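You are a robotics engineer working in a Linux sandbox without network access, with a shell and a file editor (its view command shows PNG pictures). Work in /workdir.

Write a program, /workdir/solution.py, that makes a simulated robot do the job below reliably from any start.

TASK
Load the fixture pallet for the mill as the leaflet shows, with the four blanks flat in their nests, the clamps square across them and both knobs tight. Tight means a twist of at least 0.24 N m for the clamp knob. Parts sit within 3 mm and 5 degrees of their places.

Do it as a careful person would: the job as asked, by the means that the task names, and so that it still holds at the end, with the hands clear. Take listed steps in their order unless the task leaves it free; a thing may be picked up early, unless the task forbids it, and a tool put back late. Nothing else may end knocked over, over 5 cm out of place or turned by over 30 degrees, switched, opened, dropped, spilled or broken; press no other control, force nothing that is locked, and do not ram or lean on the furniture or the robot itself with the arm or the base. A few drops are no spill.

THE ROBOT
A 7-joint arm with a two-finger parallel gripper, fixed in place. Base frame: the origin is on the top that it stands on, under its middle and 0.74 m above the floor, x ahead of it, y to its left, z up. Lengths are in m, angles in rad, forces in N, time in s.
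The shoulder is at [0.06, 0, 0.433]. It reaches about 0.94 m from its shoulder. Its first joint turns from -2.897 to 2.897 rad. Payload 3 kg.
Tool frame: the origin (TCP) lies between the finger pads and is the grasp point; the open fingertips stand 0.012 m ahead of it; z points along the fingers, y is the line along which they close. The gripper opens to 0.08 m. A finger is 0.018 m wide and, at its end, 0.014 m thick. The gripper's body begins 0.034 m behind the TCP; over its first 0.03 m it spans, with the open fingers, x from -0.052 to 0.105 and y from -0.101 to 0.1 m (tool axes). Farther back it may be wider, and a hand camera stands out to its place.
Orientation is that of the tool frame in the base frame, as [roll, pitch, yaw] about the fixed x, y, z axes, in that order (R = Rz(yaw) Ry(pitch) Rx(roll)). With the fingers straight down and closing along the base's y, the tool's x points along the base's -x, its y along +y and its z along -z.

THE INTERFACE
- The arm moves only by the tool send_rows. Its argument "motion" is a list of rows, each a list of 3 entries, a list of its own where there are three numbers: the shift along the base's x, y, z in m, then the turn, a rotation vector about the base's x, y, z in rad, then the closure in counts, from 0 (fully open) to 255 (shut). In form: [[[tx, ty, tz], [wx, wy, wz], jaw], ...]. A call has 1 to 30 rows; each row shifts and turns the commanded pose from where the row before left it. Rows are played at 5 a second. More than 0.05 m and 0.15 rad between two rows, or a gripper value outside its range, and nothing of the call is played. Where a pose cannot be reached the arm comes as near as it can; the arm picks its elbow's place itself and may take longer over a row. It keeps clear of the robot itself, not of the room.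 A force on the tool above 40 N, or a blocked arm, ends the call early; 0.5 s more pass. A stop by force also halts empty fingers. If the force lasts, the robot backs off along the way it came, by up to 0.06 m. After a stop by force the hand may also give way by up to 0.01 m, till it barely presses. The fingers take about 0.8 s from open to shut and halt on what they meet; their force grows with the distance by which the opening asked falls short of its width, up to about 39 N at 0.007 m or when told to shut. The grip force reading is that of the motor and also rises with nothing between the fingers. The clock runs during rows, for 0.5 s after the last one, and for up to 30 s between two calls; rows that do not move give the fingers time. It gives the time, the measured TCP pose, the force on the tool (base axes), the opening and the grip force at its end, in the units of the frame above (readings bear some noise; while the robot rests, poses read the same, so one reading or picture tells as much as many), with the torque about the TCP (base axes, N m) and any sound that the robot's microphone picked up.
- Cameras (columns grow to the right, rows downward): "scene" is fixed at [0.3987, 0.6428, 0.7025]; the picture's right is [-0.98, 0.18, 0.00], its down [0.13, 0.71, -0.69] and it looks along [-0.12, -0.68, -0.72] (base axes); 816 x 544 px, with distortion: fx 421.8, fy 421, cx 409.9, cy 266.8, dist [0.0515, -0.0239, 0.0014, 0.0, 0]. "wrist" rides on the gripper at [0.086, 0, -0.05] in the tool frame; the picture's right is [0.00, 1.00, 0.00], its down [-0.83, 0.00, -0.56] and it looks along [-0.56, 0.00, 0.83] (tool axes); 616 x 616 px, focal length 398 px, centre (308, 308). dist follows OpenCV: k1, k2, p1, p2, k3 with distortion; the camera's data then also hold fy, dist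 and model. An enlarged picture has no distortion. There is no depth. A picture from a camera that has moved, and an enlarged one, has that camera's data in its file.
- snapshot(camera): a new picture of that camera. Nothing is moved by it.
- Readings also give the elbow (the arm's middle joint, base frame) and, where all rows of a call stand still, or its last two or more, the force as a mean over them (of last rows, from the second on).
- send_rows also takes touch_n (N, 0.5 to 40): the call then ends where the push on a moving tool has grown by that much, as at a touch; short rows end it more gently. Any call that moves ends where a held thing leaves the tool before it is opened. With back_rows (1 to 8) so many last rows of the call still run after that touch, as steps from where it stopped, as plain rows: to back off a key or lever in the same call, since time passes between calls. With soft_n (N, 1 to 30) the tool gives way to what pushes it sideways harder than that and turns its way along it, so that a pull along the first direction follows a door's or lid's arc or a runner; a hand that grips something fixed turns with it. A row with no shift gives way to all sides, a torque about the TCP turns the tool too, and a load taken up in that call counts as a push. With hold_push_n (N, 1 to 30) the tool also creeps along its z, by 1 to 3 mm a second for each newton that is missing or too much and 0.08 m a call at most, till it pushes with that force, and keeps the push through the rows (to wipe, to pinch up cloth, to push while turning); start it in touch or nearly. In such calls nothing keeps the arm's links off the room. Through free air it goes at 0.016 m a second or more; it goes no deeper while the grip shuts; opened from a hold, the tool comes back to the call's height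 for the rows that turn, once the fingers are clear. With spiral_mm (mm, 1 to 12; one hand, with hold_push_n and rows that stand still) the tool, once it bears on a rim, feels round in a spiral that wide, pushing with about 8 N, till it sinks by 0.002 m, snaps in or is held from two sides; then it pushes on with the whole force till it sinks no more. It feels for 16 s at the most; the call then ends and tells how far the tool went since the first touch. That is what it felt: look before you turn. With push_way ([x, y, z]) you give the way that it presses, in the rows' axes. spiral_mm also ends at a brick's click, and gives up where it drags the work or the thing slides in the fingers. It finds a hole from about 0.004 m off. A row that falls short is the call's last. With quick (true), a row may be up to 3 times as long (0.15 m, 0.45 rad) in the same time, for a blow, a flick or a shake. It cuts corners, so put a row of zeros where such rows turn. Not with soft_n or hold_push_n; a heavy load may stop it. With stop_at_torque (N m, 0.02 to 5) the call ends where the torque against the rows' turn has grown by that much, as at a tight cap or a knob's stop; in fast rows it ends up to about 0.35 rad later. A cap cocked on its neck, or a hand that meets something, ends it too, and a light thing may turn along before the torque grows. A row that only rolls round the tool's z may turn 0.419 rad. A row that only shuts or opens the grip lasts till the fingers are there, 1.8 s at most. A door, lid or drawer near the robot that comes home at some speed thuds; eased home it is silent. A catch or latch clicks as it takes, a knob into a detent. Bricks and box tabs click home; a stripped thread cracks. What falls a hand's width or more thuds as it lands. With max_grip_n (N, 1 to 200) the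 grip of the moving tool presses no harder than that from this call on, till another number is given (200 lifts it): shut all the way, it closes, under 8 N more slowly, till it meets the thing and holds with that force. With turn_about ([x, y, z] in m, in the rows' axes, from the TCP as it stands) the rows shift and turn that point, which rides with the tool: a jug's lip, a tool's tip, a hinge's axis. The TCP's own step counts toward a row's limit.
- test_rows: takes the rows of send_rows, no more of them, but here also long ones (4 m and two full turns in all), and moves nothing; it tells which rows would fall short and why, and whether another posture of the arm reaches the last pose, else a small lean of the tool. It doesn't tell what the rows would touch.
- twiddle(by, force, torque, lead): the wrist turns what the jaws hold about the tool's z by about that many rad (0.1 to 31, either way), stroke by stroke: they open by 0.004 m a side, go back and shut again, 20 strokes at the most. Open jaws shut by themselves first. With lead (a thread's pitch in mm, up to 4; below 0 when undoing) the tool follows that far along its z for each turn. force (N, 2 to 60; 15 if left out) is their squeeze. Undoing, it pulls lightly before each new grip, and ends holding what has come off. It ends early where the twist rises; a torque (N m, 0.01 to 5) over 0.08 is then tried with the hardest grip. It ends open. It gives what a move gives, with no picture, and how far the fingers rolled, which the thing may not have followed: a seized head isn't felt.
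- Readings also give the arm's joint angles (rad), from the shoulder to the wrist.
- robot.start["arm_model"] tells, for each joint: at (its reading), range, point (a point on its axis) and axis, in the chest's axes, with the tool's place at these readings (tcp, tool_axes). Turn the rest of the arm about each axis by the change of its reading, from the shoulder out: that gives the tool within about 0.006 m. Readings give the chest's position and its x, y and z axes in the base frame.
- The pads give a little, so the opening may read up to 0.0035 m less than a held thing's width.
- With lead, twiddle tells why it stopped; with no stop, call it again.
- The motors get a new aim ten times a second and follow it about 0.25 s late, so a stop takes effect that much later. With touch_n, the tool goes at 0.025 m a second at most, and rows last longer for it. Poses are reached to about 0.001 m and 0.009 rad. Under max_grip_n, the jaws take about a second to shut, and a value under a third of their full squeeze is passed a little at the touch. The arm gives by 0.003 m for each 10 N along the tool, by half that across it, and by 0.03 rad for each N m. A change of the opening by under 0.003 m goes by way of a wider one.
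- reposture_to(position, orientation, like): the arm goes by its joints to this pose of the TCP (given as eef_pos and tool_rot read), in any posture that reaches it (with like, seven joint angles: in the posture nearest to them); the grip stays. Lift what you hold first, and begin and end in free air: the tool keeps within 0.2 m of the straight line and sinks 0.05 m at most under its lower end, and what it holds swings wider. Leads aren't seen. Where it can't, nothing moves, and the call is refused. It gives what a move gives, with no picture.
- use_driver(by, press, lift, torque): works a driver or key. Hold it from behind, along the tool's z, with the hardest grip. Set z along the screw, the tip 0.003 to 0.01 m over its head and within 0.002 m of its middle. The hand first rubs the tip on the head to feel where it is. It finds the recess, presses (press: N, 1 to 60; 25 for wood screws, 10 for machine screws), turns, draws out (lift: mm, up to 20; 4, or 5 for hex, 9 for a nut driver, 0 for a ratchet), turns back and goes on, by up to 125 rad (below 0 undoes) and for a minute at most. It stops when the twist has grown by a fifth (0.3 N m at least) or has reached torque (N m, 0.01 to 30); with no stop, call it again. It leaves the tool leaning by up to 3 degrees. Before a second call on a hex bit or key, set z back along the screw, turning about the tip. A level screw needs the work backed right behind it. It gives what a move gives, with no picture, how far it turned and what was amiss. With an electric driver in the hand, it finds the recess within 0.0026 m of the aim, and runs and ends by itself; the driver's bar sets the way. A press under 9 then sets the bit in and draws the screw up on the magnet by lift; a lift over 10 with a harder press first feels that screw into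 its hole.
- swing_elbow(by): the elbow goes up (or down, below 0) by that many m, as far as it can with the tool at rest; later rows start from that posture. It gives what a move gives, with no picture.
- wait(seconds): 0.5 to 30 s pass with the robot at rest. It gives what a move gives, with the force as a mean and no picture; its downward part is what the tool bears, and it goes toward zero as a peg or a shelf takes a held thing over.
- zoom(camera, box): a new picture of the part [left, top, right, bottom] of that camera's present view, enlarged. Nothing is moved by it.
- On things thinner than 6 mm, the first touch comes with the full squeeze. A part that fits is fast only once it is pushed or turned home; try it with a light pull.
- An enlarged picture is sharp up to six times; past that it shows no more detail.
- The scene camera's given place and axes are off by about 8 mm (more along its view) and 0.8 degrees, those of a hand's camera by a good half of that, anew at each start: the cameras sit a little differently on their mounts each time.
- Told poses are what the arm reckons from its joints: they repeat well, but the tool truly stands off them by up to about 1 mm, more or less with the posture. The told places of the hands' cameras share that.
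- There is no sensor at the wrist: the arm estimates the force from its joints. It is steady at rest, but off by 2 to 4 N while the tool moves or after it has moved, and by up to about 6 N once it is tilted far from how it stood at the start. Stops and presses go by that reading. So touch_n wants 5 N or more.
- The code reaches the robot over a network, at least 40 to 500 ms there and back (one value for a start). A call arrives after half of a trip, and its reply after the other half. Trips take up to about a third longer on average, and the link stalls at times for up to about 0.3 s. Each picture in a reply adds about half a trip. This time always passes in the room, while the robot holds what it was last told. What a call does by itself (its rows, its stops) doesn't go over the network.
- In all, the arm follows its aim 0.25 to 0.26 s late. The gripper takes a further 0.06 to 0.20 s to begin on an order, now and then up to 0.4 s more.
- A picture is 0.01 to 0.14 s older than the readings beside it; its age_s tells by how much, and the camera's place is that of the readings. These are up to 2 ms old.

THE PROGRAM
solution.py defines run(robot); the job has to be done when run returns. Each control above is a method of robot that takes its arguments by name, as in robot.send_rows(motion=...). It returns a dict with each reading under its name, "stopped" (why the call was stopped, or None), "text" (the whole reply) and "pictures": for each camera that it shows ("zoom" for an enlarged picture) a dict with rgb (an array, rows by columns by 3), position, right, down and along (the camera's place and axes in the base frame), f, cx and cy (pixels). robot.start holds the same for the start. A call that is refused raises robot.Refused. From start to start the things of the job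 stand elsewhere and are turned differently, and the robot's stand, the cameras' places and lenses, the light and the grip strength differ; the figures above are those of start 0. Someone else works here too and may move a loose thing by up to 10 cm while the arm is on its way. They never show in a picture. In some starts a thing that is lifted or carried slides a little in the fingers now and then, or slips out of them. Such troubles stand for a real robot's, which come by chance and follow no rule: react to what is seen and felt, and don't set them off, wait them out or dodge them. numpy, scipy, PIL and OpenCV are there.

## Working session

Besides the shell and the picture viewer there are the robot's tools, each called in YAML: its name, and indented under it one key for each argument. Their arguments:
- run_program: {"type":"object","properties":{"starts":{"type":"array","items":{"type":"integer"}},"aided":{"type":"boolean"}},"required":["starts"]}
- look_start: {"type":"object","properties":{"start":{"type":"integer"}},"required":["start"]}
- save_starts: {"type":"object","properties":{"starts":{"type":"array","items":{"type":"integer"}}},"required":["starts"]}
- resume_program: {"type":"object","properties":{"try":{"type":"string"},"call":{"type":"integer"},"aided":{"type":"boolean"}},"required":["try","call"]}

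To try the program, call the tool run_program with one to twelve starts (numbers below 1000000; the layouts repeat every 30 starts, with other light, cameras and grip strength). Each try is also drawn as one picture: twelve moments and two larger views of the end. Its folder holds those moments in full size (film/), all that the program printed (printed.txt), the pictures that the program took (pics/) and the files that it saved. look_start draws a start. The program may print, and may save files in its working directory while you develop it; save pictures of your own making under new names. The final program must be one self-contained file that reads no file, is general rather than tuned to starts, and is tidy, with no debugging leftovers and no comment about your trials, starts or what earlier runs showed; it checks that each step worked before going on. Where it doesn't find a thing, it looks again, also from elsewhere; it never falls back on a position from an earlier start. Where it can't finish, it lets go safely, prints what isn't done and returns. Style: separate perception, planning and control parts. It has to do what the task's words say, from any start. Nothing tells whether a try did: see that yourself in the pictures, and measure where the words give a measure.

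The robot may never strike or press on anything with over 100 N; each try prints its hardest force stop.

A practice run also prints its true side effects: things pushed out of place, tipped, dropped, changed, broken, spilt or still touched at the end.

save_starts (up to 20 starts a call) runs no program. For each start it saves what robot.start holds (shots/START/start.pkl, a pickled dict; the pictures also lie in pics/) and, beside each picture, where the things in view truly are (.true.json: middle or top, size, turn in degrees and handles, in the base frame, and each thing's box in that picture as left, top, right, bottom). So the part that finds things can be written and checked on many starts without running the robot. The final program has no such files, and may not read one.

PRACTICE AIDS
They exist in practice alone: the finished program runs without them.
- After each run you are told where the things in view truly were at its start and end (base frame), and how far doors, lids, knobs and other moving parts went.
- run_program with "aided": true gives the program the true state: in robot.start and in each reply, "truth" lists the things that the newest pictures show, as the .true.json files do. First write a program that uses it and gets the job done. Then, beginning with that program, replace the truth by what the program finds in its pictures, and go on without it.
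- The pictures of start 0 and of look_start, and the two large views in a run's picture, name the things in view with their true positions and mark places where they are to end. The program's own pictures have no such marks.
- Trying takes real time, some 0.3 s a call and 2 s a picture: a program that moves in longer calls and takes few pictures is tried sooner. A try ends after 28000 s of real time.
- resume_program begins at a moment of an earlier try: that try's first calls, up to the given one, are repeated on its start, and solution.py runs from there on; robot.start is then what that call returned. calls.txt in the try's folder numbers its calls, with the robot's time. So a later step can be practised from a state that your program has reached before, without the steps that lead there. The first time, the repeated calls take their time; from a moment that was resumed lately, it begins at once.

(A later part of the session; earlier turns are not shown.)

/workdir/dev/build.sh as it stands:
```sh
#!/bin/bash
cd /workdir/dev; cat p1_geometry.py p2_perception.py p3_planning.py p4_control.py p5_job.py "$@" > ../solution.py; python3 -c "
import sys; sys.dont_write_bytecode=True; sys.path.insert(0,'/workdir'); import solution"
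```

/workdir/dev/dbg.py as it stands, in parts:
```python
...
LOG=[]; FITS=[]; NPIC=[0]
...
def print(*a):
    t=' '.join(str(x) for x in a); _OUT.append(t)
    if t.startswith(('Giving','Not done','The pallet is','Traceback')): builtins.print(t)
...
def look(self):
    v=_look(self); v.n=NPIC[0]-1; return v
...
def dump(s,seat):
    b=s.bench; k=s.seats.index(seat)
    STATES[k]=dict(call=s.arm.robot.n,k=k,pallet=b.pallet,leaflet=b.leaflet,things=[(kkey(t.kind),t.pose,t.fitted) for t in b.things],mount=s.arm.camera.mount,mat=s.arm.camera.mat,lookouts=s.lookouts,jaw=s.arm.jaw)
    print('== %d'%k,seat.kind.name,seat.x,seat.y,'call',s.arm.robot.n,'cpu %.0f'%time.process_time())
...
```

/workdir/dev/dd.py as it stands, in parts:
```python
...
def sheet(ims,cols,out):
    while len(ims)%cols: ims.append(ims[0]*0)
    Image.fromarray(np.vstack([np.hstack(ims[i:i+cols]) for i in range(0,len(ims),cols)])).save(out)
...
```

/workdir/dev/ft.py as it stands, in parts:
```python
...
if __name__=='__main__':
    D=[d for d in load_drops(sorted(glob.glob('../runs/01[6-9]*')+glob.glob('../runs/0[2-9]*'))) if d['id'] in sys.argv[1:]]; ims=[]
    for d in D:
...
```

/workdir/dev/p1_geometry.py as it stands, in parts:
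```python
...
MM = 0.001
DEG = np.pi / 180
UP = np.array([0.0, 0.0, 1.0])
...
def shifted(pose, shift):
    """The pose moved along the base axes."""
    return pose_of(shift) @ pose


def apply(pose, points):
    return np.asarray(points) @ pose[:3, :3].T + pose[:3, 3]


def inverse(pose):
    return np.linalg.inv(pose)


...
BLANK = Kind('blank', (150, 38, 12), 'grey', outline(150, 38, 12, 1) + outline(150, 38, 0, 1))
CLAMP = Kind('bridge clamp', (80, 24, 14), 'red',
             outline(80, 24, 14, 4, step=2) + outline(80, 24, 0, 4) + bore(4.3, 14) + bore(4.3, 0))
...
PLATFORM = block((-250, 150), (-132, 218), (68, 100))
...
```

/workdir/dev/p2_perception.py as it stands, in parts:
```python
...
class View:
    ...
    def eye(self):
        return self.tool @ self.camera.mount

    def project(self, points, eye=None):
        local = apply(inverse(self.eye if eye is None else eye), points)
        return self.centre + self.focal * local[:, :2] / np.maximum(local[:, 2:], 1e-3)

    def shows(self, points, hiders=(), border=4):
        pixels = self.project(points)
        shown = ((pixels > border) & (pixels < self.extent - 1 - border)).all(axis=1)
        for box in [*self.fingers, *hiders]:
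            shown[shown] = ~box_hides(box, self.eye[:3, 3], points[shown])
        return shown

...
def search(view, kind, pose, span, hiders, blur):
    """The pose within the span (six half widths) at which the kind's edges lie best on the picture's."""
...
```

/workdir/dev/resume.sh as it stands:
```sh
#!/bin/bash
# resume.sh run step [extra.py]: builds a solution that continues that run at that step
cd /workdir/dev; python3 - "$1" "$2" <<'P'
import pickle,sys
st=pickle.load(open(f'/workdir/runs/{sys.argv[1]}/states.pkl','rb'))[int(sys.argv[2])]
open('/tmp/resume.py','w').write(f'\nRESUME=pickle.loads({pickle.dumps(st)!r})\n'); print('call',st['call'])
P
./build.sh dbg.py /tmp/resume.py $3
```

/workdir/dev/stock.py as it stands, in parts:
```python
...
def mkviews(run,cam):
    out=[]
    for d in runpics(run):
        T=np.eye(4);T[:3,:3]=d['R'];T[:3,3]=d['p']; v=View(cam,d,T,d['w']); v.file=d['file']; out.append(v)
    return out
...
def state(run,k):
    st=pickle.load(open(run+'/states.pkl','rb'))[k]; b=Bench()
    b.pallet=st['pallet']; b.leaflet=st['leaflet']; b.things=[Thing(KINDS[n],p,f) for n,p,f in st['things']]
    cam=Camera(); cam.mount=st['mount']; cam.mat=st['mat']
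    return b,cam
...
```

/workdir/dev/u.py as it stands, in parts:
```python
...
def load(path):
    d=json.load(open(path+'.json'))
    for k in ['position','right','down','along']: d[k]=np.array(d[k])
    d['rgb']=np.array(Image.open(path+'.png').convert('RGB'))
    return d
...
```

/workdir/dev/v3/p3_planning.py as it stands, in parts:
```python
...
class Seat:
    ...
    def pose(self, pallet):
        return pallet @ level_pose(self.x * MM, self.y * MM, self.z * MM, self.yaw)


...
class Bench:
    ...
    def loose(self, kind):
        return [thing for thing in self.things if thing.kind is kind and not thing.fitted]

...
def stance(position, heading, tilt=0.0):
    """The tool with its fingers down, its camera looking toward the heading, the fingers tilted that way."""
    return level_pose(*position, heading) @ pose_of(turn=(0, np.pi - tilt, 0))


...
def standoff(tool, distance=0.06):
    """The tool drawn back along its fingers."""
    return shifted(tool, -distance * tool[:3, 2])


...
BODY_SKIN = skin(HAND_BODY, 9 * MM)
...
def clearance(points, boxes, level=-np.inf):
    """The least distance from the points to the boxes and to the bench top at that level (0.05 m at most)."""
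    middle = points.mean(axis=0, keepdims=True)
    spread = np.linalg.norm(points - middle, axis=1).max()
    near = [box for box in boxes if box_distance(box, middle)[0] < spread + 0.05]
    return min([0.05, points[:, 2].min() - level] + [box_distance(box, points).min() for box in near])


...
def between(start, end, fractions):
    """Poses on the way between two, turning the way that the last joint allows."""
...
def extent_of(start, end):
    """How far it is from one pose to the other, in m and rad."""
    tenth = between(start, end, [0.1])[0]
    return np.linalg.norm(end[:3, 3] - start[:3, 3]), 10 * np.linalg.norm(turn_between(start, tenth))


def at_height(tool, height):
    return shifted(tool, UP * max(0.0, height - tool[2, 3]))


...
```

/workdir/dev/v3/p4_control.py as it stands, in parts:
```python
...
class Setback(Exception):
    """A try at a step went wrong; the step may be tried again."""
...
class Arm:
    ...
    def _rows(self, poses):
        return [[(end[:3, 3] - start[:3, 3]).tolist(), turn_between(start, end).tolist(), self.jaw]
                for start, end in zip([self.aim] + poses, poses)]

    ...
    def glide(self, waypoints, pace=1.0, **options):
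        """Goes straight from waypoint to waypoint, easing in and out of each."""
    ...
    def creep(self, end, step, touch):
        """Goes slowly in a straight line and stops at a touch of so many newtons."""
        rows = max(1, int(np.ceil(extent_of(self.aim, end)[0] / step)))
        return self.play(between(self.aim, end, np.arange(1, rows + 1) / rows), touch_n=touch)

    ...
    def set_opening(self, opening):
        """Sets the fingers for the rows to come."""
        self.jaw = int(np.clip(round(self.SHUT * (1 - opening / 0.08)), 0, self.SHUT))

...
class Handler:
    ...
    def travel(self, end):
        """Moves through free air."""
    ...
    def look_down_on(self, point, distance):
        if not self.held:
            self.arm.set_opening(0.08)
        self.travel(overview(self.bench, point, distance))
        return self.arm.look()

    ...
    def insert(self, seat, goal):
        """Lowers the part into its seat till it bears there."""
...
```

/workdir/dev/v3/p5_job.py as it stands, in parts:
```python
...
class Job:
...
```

```bash
cd /workdir/dev; sed -i "s#glob.glob('../runs/01\[6-9\]\*')+glob.glob('../runs/0\[2-9\]\*')#glob.glob('../runs/0*')#" ft.py; (python3 ft.py 016.7.2 016.7.4 016.7.6 017.1.0 017.1.1 017.1.4 017.10.0 017.10.1 017.10.3 017.10.4 > /tmp/a.txt; cp ../m0.png ../m1.png) & sleep 1; python3 ft.py 017.10.5 017.10.6 017.4.4 017.4.5 017.4.6 017.4.7 017.8.0 017.9.0 017.9.1 017.9.2 017.8.4 > /tmp/b.txt; wait; cat /tmp/a.txt /tmp/b.txt; python3 dd.py ../runs/016_start7 ../runs/017_start* > /dev/null
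```

```text
016.7.2 blank travel z41 tilt 3 moved 60 7s 0.93(g0 k0 in2 e154 l1) 0.89(g1 k0 in1 e1 l3) 0.22(g6 k0 in2 e25 l11)
016.7.4 collar entry z47 tilt 10 moved 2 10s 0.81(g0 k0 in4 e2 l4) 0.61(g0 k1 in3 e8 l31) 0.36(g4 k1 in2 e8 l2) 0.34(g1 k1 in3 e9 l19)
016.7.6 knob entry z86 tilt 0 moved 1 15s 0.36(g6 k1 in3 e7 l63) 0.27(g5 k1 in3 e54 l1) 0.27(g6 k1 in3 e11 l4) 0.24(g3 k1 in2 e87 l18)
017.1.0 clamp travel z46 tilt 5 moved 1 9s 0.13(g3 k0 in4 e27 l12) 0.11(g6 k1 in3 e23 l18) 0.07(g2 k1 in3 e24 l6) 0.06(g5 k0 in-10 e37 l11)
017.1.1 collar entry z58 tilt 5 moved 0 8s 0.88(g0 k0 in4 e2 l7) 0.54(g6 k1 in3 e5 l51) 0.40(g0 k1 in3 e7 l38) 0.40(g2 k1 in-1 e91 l2)
017.1.4 knob entry z108 tilt 0 moved 1 12s 0.36(g2 k1 in2 e38 l18) 0.31(g7 k1 in3 e38 l34) 0.30(g2 k1 in3 e35 l34) 0.28(g1 k0 in3 e42 l16)
017.10.0 pin entry z20 tilt 0 moved 0 9s 0.33(g5 k1 in3 e126 l46) 0.25(g7 k0 in3 e102 l6) 0.23(g0 k1 in4 e96 l82) 0.22(g1 k1 in2 e108 l23)
017.10.1 pin travel z19 tilt 0 moved 42 10s 0.31(g4 k1 in2 e80 l16)
017.10.3 pin travel z34 tilt 0 moved 49 13s 0.35(g5 k1 in2 e16 l2) 0.29(g0 k0 in3 e61 l1) 0.23(g7 k0 in3 e161 l47)
017.10.4 bar travel z30 tilt 101 moved 81 86s 0.38(g0 k2 in4 e5 l12) 0.28(g0 k2 in1 e5 l9) 0.23(g0 k1 in2 e7 l20) 0.17(g0 k1 in1 e2 l15)
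017.10.5 bar entry z29 tilt 0 moved 1 92s 0.20(g1 k0 in2 e17 l36) 0.18(g3 k0 in1 e80 l2) 0.14(g4 k0 in2 e23 l12) 0.13(g4 k2 in2 e124 l10)
017.10.6 post travel z32 tilt 90 moved 80 12s 0.63(g0 k1 in1 e1 l2)
017.4.4 blank travel z38 tilt 171 moved 50 5s 0.87(g0 k0 in0 e1 l9)
017.4.5 blank entry z38 tilt 0 moved 1 4s 0.98(g1 k0 in1 e1 l2) 0.76(g0 k0 in0 e82 l9)
017.4.6 blank travel z48 tilt 7 moved 2 6s 0.90(g2 k0 in2 e1 l8) 0.83(g0 k0 in2 e80 l1) 0.26(g1 k0 in2 e44 l5)
017.4.7 blank travel z32 tilt 15 moved 63 7s 0.93(g2 k0 in1 e94 l8) 0.90(g3 k0 in0 e1 l16) 0.78(g0 k0 in3 e171 l1) 0.24(g6 k0 in4 e37 l9)
017.8.0 clamp travel z51 tilt 0 moved 1 17s 0.96(g0 k0 in2 e1 l2) 0.15(g1 k0 in2 e35 l2) 0.06(g3 k1 in2 e25 l14) 0.05(g5 k1 in4 e22 l8)
017.8.4 knob travel NOT IN VIEW 16s 0.89(g1 k0 in1 e-1 l4) 0.89(g2 k1 in3 e-1 l78) 0.81(g4 k1 in1 e-1 l85) 0.80(g5 k1 in2 e-1 l84)
017.9.0 bar travel z28 tilt 8 moved 58 47s 0.35(g2 k2 in3 e1 l28) 0.28(g2 k0 in2 e79 l6) 0.23(g2 k1 in2 e3 l25) 0.18(g2 k0 in1 e80 l7)
017.9.1 bar travel z46 tilt 8 moved 73 36s 0.90(g0 k0 in0 e1 l8) 0.48(g0 k0 in-1 e1 l2) 0.46(g2 k2 in-1 e2 l34) 0.41(g2 k1 in1 e10 l4)
017.9.2 blank entry z26 tilt 0 moved 2 3s 0.22(g4 k0 in3 e68 l10) 0.15(g1 k0 in-16 e51 l23)
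```

View /workdir/m0.png

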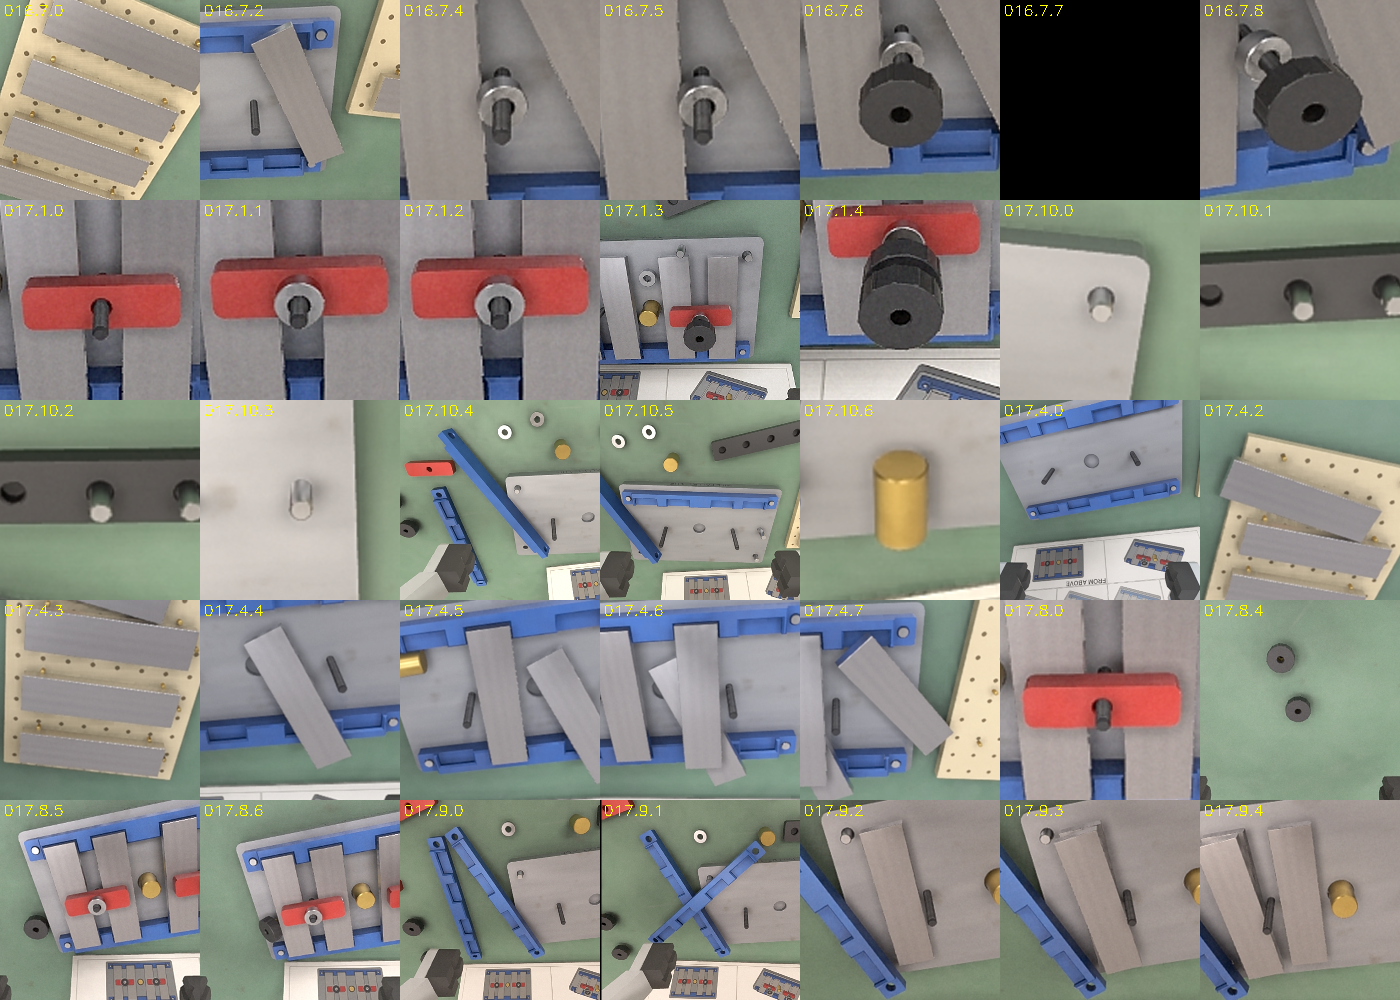

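```bash
cd /workdir/dev; python3 - <<'P'
import json,glob
t=json.load(open(glob.glob('/workdir/shots/0/pics/*scene*.true.json')[0]))
for x in (t['things'] if isinstance(t,dict) else t):
    if x['name'] not in ('dowel pin','bar blank','nest bar'): print(x['name'],x.get('size'),x.get('centre'))
P
cat > /tmp/probe.py <<'P'

def complete(s,seat):
    if seat.thing: return
    arm=s.arm; s.handler.look_down_on(np.array([0.35,0,0]),0.3); R={}
    for x in (0.15,0.17,0.19,0.21):
        for h in (0,25,50,75,-25,-50,130,155,180):
            for t in (15,25,35,43,52):
                tilt=t if h>100 else -t
                if tilt>43: continue
                tool=stance((x,0,0.018 if tilt<30 else 0.026),h*DEG,tilt*DEG)
                way=[at_height(standoff(tool,0.1),0.15),standoff(tool),tool]
                poses=[p for a,b in zip([arm.aim]+way,way) for p in between(a,b,np.linspace(0,1,int(extent_of(a,b)[1]/1.0)+2)[1:])]
                try: r=arm.robot._r.test_rows(motion=arm._rows(poses)).get('would fall short')
                except arm.robot.Refused: r='refused'
                R[x,h,tilt]=(r,tool,len(poses))
    pickle.dump(R,open('probe.pkl','wb'))
    raise Setback('probe done')
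Job.complete=complete
P
./resume.sh 018_start15 12 /tmp/probe.py
```

```text
setting post [0.024, 0.024, 0.038] [0.401, 0.231, 0.019]
bridge clamp [0.08, 0.024, 0.014] [0.24, 0.152, 0.007]
thrust collar [0.022, 0.021, 0.01] [0.429, 0.17, 0.005]
bridge clamp [0.08, 0.024, 0.014] [0.277, -0.068, 0.007]
thrust collar [0.022, 0.021, 0.01] [0.357, 0.164, 0.005]
clamp knob [0.036, 0.034, 0.022] [0.32, 0.024, 0.011]
call 286
```

resume_program:
  try: "018_start15"
  call: 286

```text
start 15: the program ran to its end; ended at 531 s after 172 calls; force stops 0; side effects: none; picture: runs/019_start15/film.png
truly, at the start (base frame, m): nest bar middle [0.424, -0.015, 0.009], turned -47.0 degrees; nest bar middle [0.351, -0.027, 0.009], turned 136.0 degrees; bar blank middle [0.725, 0.463, 0.018], turned -151.0 degrees; bar blank middle [0.757, 0.408, 0.018], turned -151.0 degrees; bar blank middle [0.788, 0.352, 0.018], turned -151.0 degrees; bar blank middle [0.819, 0.296, 0.018], turned -151.0 degrees; dowel pin middle [0.562, 0.337, 0.019], turned -149.0 degrees; dowel pin middle [0.528, 0.316, 0.019], turned -149.0 degrees; dowel pin middle [0.494, 0.296, 0.019], turned -149.0 degrees; dowel pin middle [0.459, 0.275, 0.019], turned -149.0 degrees; setting post middle [0.396, 0.228, 0.019], turned -165.0 degrees; bridge clamp middle [0.191, -0.001, 0.007], turned -127.0 degrees; thrust collar middle [0.393, 0.164, 0.005], turned -129.0 degrees; bridge clamp middle [0.22, -0.059, 0.007], turned -128.0 degrees; thrust collar middle [0.354, 0.137, 0.005], turned -143.0 degrees; clamp knob middle [0.289, -0.074, 0.011], turned -142.0 degrees
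truly, at the end (base frame, m): nest bar middle [0.521, 0.186, 0.029], turned 45.0 degrees; nest bar middle [0.624, 0.083, 0.029], turned -135.0 degrees; bar blank middle [0.6, 0.163, 0.038], turned 135.0 degrees; bar blank middle [0.503, 0.066, 0.038], turned 135.0 degrees; bar blank middle [0.544, 0.106, 0.038], turned 135.0 degrees; bar blank middle [0.641, 0.204, 0.038], turned 135.0 degrees; dowel pin middle [0.429, 0.094, 0.02], turned -165.0 degrees; dowel pin middle [0.532, -0.009, 0.02], turned 150.0 degrees; setting post middle [0.573, 0.135, 0.031], turned -162.0 degrees; bridge clamp middle [0.191, -0.001, 0.007], turned -127.0 degrees; thrust collar middle [0.393, 0.164, 0.005], turned -129.0 degrees; bridge clamp middle [0.622, 0.183, 0.051], turned -135.0 degrees; thrust collar middle [0.354, 0.137, 0.005], turned -143.0 degrees; clamp knob middle [0.289, -0.074, 0.011], turned -142.0 degrees; clamp knob middle [0.406, -0.158, 0.011], turned -122.0 degrees; fixture pallet middle [0.573, 0.134, 0.038], turned -135.0 degrees
Giving up: probe done.
Not done: 1 x bridge clamp, 2 x thrust collar, 2 x clamp knob.
```

```bash
cd /workdir/dev; cat > /tmp/pr.py <<'P'
import sys; sys.path.insert(0,'/workdir/dev')
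from stock import *
import re
R=pickle.load(open('/workdir/runs/019_start15/probe.pkl','rb'))
for x in (0.15,0.17,0.19,0.21):
    print('x',x)
    for h in (0,25,50,75,-25,-50,130,155,180):
        s=''
        for (xx,hh,t),(r,tool,n) in R.items():
            if xx==x and hh==h:
                c=clearance(apply(tool,BODY_SKIN),[PLATFORM])*1000
                m=re.search(r'short by ([\d.]+)',r or '')
                s+=' %4d:%-7s(%3.0f)'%(t,'ok' if not r else ('B' if 'body' in r else 'J')+(m.group(1)[1:] if m else ''),c)
        print('  h%4d'%h,s)
P
python3 /tmp/pr.py
```

```text
x 0.15
  h   0   -15:J.06   ( -8)  -25:J.02   (  0)  -35:B.056  (  6)  -43:B.022  (  8)  -52:B.037  (  9)
  h  25   -15:J.062  (-16)  -25:J.023  (-15)  -35:B.062  (-14)  -43:B.033  (-14)  -52:B.046  ( -5)
  h  50   -15:J.071  (-16)  -25:J.042  (-16)  -35:B.067  (-15)  -43:B.059  (-16)  -52:B.063  (-15)
  h  75   -15:J.089  (-16)  -25:B.07   (-16)  -35:B.049  (-16)  -43:B.029  (-16)  -52:B.018  (-15)
  h -25   -15:J.063  (-16)  -25:J.023  (-15)  -35:B.06   (-14)  -43:B.029  (-14)  -52:B.044  ( -5)
  h -50   -15:J.071  (-16)  -25:J.039  (-16)  -35:B.066  (-15)  -43:B.059  (-16)  -52:B.063  (-15)
  h 130    15:J.042  (-16)   25:J.042  (-16)   35:J.041  (-16)   43:J.039  (-15)
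  h 155    15:J.043  (-16)   25:J.038  (-15)   35:J.031  (-15)   43:J.048  (-15)
  h 180    15:J.008  (-16)   25:J.005  (-14)   35:J.053  (-10)   43:B.008  ( -6)
x 0.17
  h   0   -15:J.044  ( -8)  -25:B.068  (  0)  -35:B.024  (  6)  -43:B.039  ( 12)  -52:B.005  ( 23)
  h  25   -15:J.047  (-14)  -25:J.008  (-14)  -35:B.034  ( -7)  -43:B.046  ( -2)  -52:B.013  (  3)
  h  50   -15:J.056  (-16)  -25:B.024  (-16)  -35:B.039  (-15)  -43:B.02   (-16)  -52:B.019  (-15)
  h  75   -15:J.073  (-16)  -25:B.054  (-16)  -35:J.046  (-15)  -43:B.009  (-16)  -52:B.067  (-15)
  h -25   -15:J.047  (-14)  -25:J.008  (-14)  -35:B.031  ( -7)  -43:B.045  ( -2)  -52:B.01   (  3)
  h -50   -15:J.056  (-16)  -25:J.021  (-16)  -35:B.039  (-15)  -43:B.02   (-16)  -52:B.021  (-15)
  h 130    15:J.033  (-16)   25:J.032  (-16)   35:J.029  (-15)   43:J.025  (-15)
  h 155    15:J.033  (-16)   25:J.027  (-14)   35:J.016  (-11)   43:B.008  ( -5)
  h 180    15:J.057  (-16)   25:J.048  ( -8)   35:ok     (  3)   43:ok     ( 13)
x 0.19
  h   0   -15:J.029  ( -8)  -25:B.04   (  1)  -35:B.037  ( 14)  -43:ok     ( 25)  -52:ok     ( 39)
  h  25   -15:J.031  ( -8)  -25:B.043  ( -0)  -35:B.042  (  5)  -43:B.008  ( 11)  -52:ok     ( 16)
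  h  50   -15:J.04   (-16)  -25:J.009  (-15)  -35:B.059  (-14)  -43:B.049  (-15)  -52:B.035  ( -9)
  h  75   -15:B.058  (-16)  -25:B.039  (-16)  -35:B.011  (-15)  -43:B.045  (-16)  -52:B.042  (-15)
  h -25   -15:J.031  ( -8)  -25:B.043  ( -0)  -35:B.042  (  5)  -43:B.008  ( 11)  -52:ok     ( 16)
  h -50   -15:J.04   (-16)  -25:J.006  (-15)  -35:B.06   (-14)  -43:B.049  (-15)  -52:B.035  ( -9)
  h 130    15:J.023  (-16)   25:J.021  (-15)   35:J.015  (-15)   43:B.048  (-15)
  h 155    15:J.023  ( -7)   25:J.015  ( -0)   35:ok     (  2)   43:ok     (  5)
  h 180    15:J.044  (  1)   25:J.027  ( 12)   35:ok     ( 23)   43:ok     ( 33)
x 0.21
  h   0   -15:J.012  ( -3)  -25:B.051  (  9)  -35:ok     ( 25)  -43:ok     ( 39)  -52:ok     ( 50)
  h  25   -15:J.016  ( -3)  -25:B.05   (  8)  -35:ok     ( 22)  -43:ok     ( 27)  -52:ok     ( 32)
  h  50   -15:J.027  (-14)  -25:B.04   (-13)  -35:B.015  ( -6)  -43:ok     ( -2)  -52:ok     (  2)
  h  75   -15:J.042  (-16)  -25:J.022  (-16)  -35:B.017  (-15)  -43:B.027  (-16)  -52:B.04   (-15)
  h -25   -15:J.016  ( -3)  -25:B.052  (  8)  -35:ok     ( 22)  -43:ok     ( 27)  -52:ok     ( 32)
  h -50   -15:J.027  (-14)  -25:B.039  (-13)  -35:B.016  ( -6)  -43:ok     ( -2)  -52:ok     (  2)
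  h 130    15:J.013  (-14)   25:J.009  (-13)   35:B.015  ( -9)   43:B.004  ( -5)
  h 155    15:J.012  ( 10)   25:ok     ( 17)   35:ok     ( 20)   43:ok     ( 25)
  h 180    15:J.03   ( 21)   25:ok     ( 32)   35:ok     ( 43)   43:ok     ( 50)
```

```bash
cd /workdir/dev; cat > /tmp/probe.py <<'P'

def complete(s,seat):
    if seat.thing: return
    arm=s.arm; h=s.handler; th=s.bench.loose(CLAMP)[0]
    def see(tag):
        v=h.look_down_on(np.array([0.25,0,0]),0.3); T=LOG[-1]['truth']; T=T['things'] if isinstance(T,dict) else T
        builtins.print(tag,[(t['centre'],t.get('turn'),t.get('tilt')) for t in T if 'bridge' in t['name'] and t['centre'][2]<0.03])
    see('before')
    p=apply(th.pose,(0.028,0,0.014)); arm.set_opening(0)
    tool=stance(p+np.array([0.002,0,0.0149]),0,-43*DEG)
    h.travel(standoff(tool)); arm.glide([shifted(tool,0.006*UP)],0.4); builtins.print(arm.creep(shifted(tool,-0.005*UP),1.0*MM,6),arm.tool[:3,3],arm.force)
    arm.glide([shifted(arm.aim,-0.7*MM*UP)]); builtins.print(arm.tool[:3,3],arm.force)
    builtins.print(arm.glide([shifted(arm.aim,(0.06,0,0))],0.15),arm.tool[:3,3],arm.force); arm.look()
    arm.glide([standoff(arm.aim)],0.4); see('after')
    raise Setback('probe done')
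Job.complete=complete
P
./resume.sh 018_start15 12 /tmp/probe.py
```

```text
call 286
```

resume_program:
  try: "018_start15"
  call: 286
  aided: true

```text
start 15: the program ran to its end; ended at 523 s after 15 calls; force stops 0; side effects: none; picture: runs/020_start15/film.png
truly, at the start (base frame, m): nest bar middle [0.424, -0.015, 0.009], turned -47.0 degrees; nest bar middle [0.351, -0.027, 0.009], turned 136.0 degrees; bar blank middle [0.725, 0.463, 0.018], turned -151.0 degrees; bar blank middle [0.757, 0.408, 0.018], turned -151.0 degrees; bar blank middle [0.788, 0.352, 0.018], turned -151.0 degrees; bar blank middle [0.819, 0.296, 0.018], turned -151.0 degrees; dowel pin middle [0.562, 0.337, 0.019], turned -149.0 degrees; dowel pin middle [0.528, 0.316, 0.019], turned -149.0 degrees; dowel pin middle [0.494, 0.296, 0.019], turned -149.0 degrees; dowel pin middle [0.459, 0.275, 0.019], turned -149.0 degrees; setting post middle [0.396, 0.228, 0.019], turned -165.0 degrees; bridge clamp middle [0.191, -0.001, 0.007], turned -127.0 degrees; thrust collar middle [0.393, 0.164, 0.005], turned -129.0 degrees; bridge clamp middle [0.22, -0.059, 0.007], turned -128.0 degrees; thrust collar middle [0.354, 0.137, 0.005], turned -143.0 degrees; clamp knob middle [0.289, -0.074, 0.011], turned -142.0 degrees
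truly, at the end (base frame, m): nest bar middle [0.521, 0.186, 0.029], turned 45.0 degrees; nest bar middle [0.624, 0.083, 0.029], turned -135.0 degrees; bar blank middle [0.6, 0.163, 0.038], turned 135.0 degrees; bar blank middle [0.503, 0.066, 0.038], turned 135.0 degrees; bar blank middle [0.544, 0.106, 0.038], turned 135.0 degrees; bar blank middle [0.641, 0.204, 0.038], turned 135.0 degrees; dowel pin middle [0.429, 0.094, 0.02], turned -165.0 degrees; setting post middle [0.573, 0.135, 0.031], turned -162.0 degrees; bridge clamp middle [0.244, 0.003, 0.007], turned -137.0 degrees; thrust collar middle [0.393, 0.164, 0.005], turned -129.0 degrees; bridge clamp middle [0.622, 0.183, 0.051], turned -135.0 degrees; thrust collar middle [0.354, 0.137, 0.005], turned -143.0 degrees; clamp knob middle [0.289, -0.074, 0.011], turned -142.0 degrees; clamp knob middle [0.406, -0.158, 0.011], turned -122.0 degrees; fixture pallet middle [0.573, 0.134, 0.038], turned -135.0 degrees; dowel stand middle [0.511, 0.306, 0.007], turned -149.0 degrees
before [([0.191, -0.001, 0.007], None, 0)]
stopped in row 11: the force on the tool changed by as much as was asked; the commanded pose now lies on the row's line, as far along as the tool got [0.21 0.02 0.03] [1.9 1.6 1.5]
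[0.21 0.02 0.03] [2.  1.5 1.5]
None [0.27 0.02 0.03] [0.8 0.2 5.4]
after [([0.244, 0.003, 0.007], None, 0)]
Giving up: probe done.
Not done: 1 x bridge clamp, 2 x thrust collar, 2 x clamp knob.
```

```bash
cd /workdir/dev; cat > /tmp/tray.py <<'P'
import sys; sys.path.insert(0,'/workdir/dev')
from dd import *
ims=[]
for run in ('018_start11','018_start14','018_start16'):
    run='/workdir/runs/'+run; b,cam=state(run,0); V=mkviews(run,cam)
    B=b.loose(BLANK); T=B[0].pose.copy(); T[:3,3]=np.mean([x.pose[:3,3] for x in B],axis=0)
    print([np.round(apply(inverse(T),x.pose[:3,3])[:2]*1000,1) for x in B])
    u,v=np.meshgrid(np.arange(-130,130,0.6),np.arange(-170,170,0.6)); P=apply(T,np.c_[u.ravel(),v.ravel(),0*u.ravel()]*MM)
    view=max(V[:11],key=lambda w: w.shows(P[::50]).mean()-0.2*np.linalg.norm(w.eye[:3,3]-T[:3,3]))
    im=cv2.remap(view.rgb,view.project(P).reshape(*u.shape,2).astype(np.float32),None,cv2.INTER_CUBIC)
    for x in (-100,-90,90,100): im[::6,int((x+130)/0.6)]=(255,0,0)
    for y in (-140,-130,130,140): im[int((y+170)/0.6),::6]=(255,0,0)
    ims.append(im)
sheet(ims,3,'/workdir/m0.png')
P
python3 /tmp/tray.py
```

```text
[array([ 0.4, 95.7]), array([ 0.3, 32.1]), array([  0.3, -32.4]), array([ -1.1, -95.4])]
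[array([ -0.1, -31.8]), array([-0.7, 94.8]), array([  0.1, -95.2]), array([ 0.7, 32.3])]
[array([  0.2, -32. ]), array([ 0. , 32.5]), array([-0.5, 95. ]), array([  0.2, -95.5])]
```

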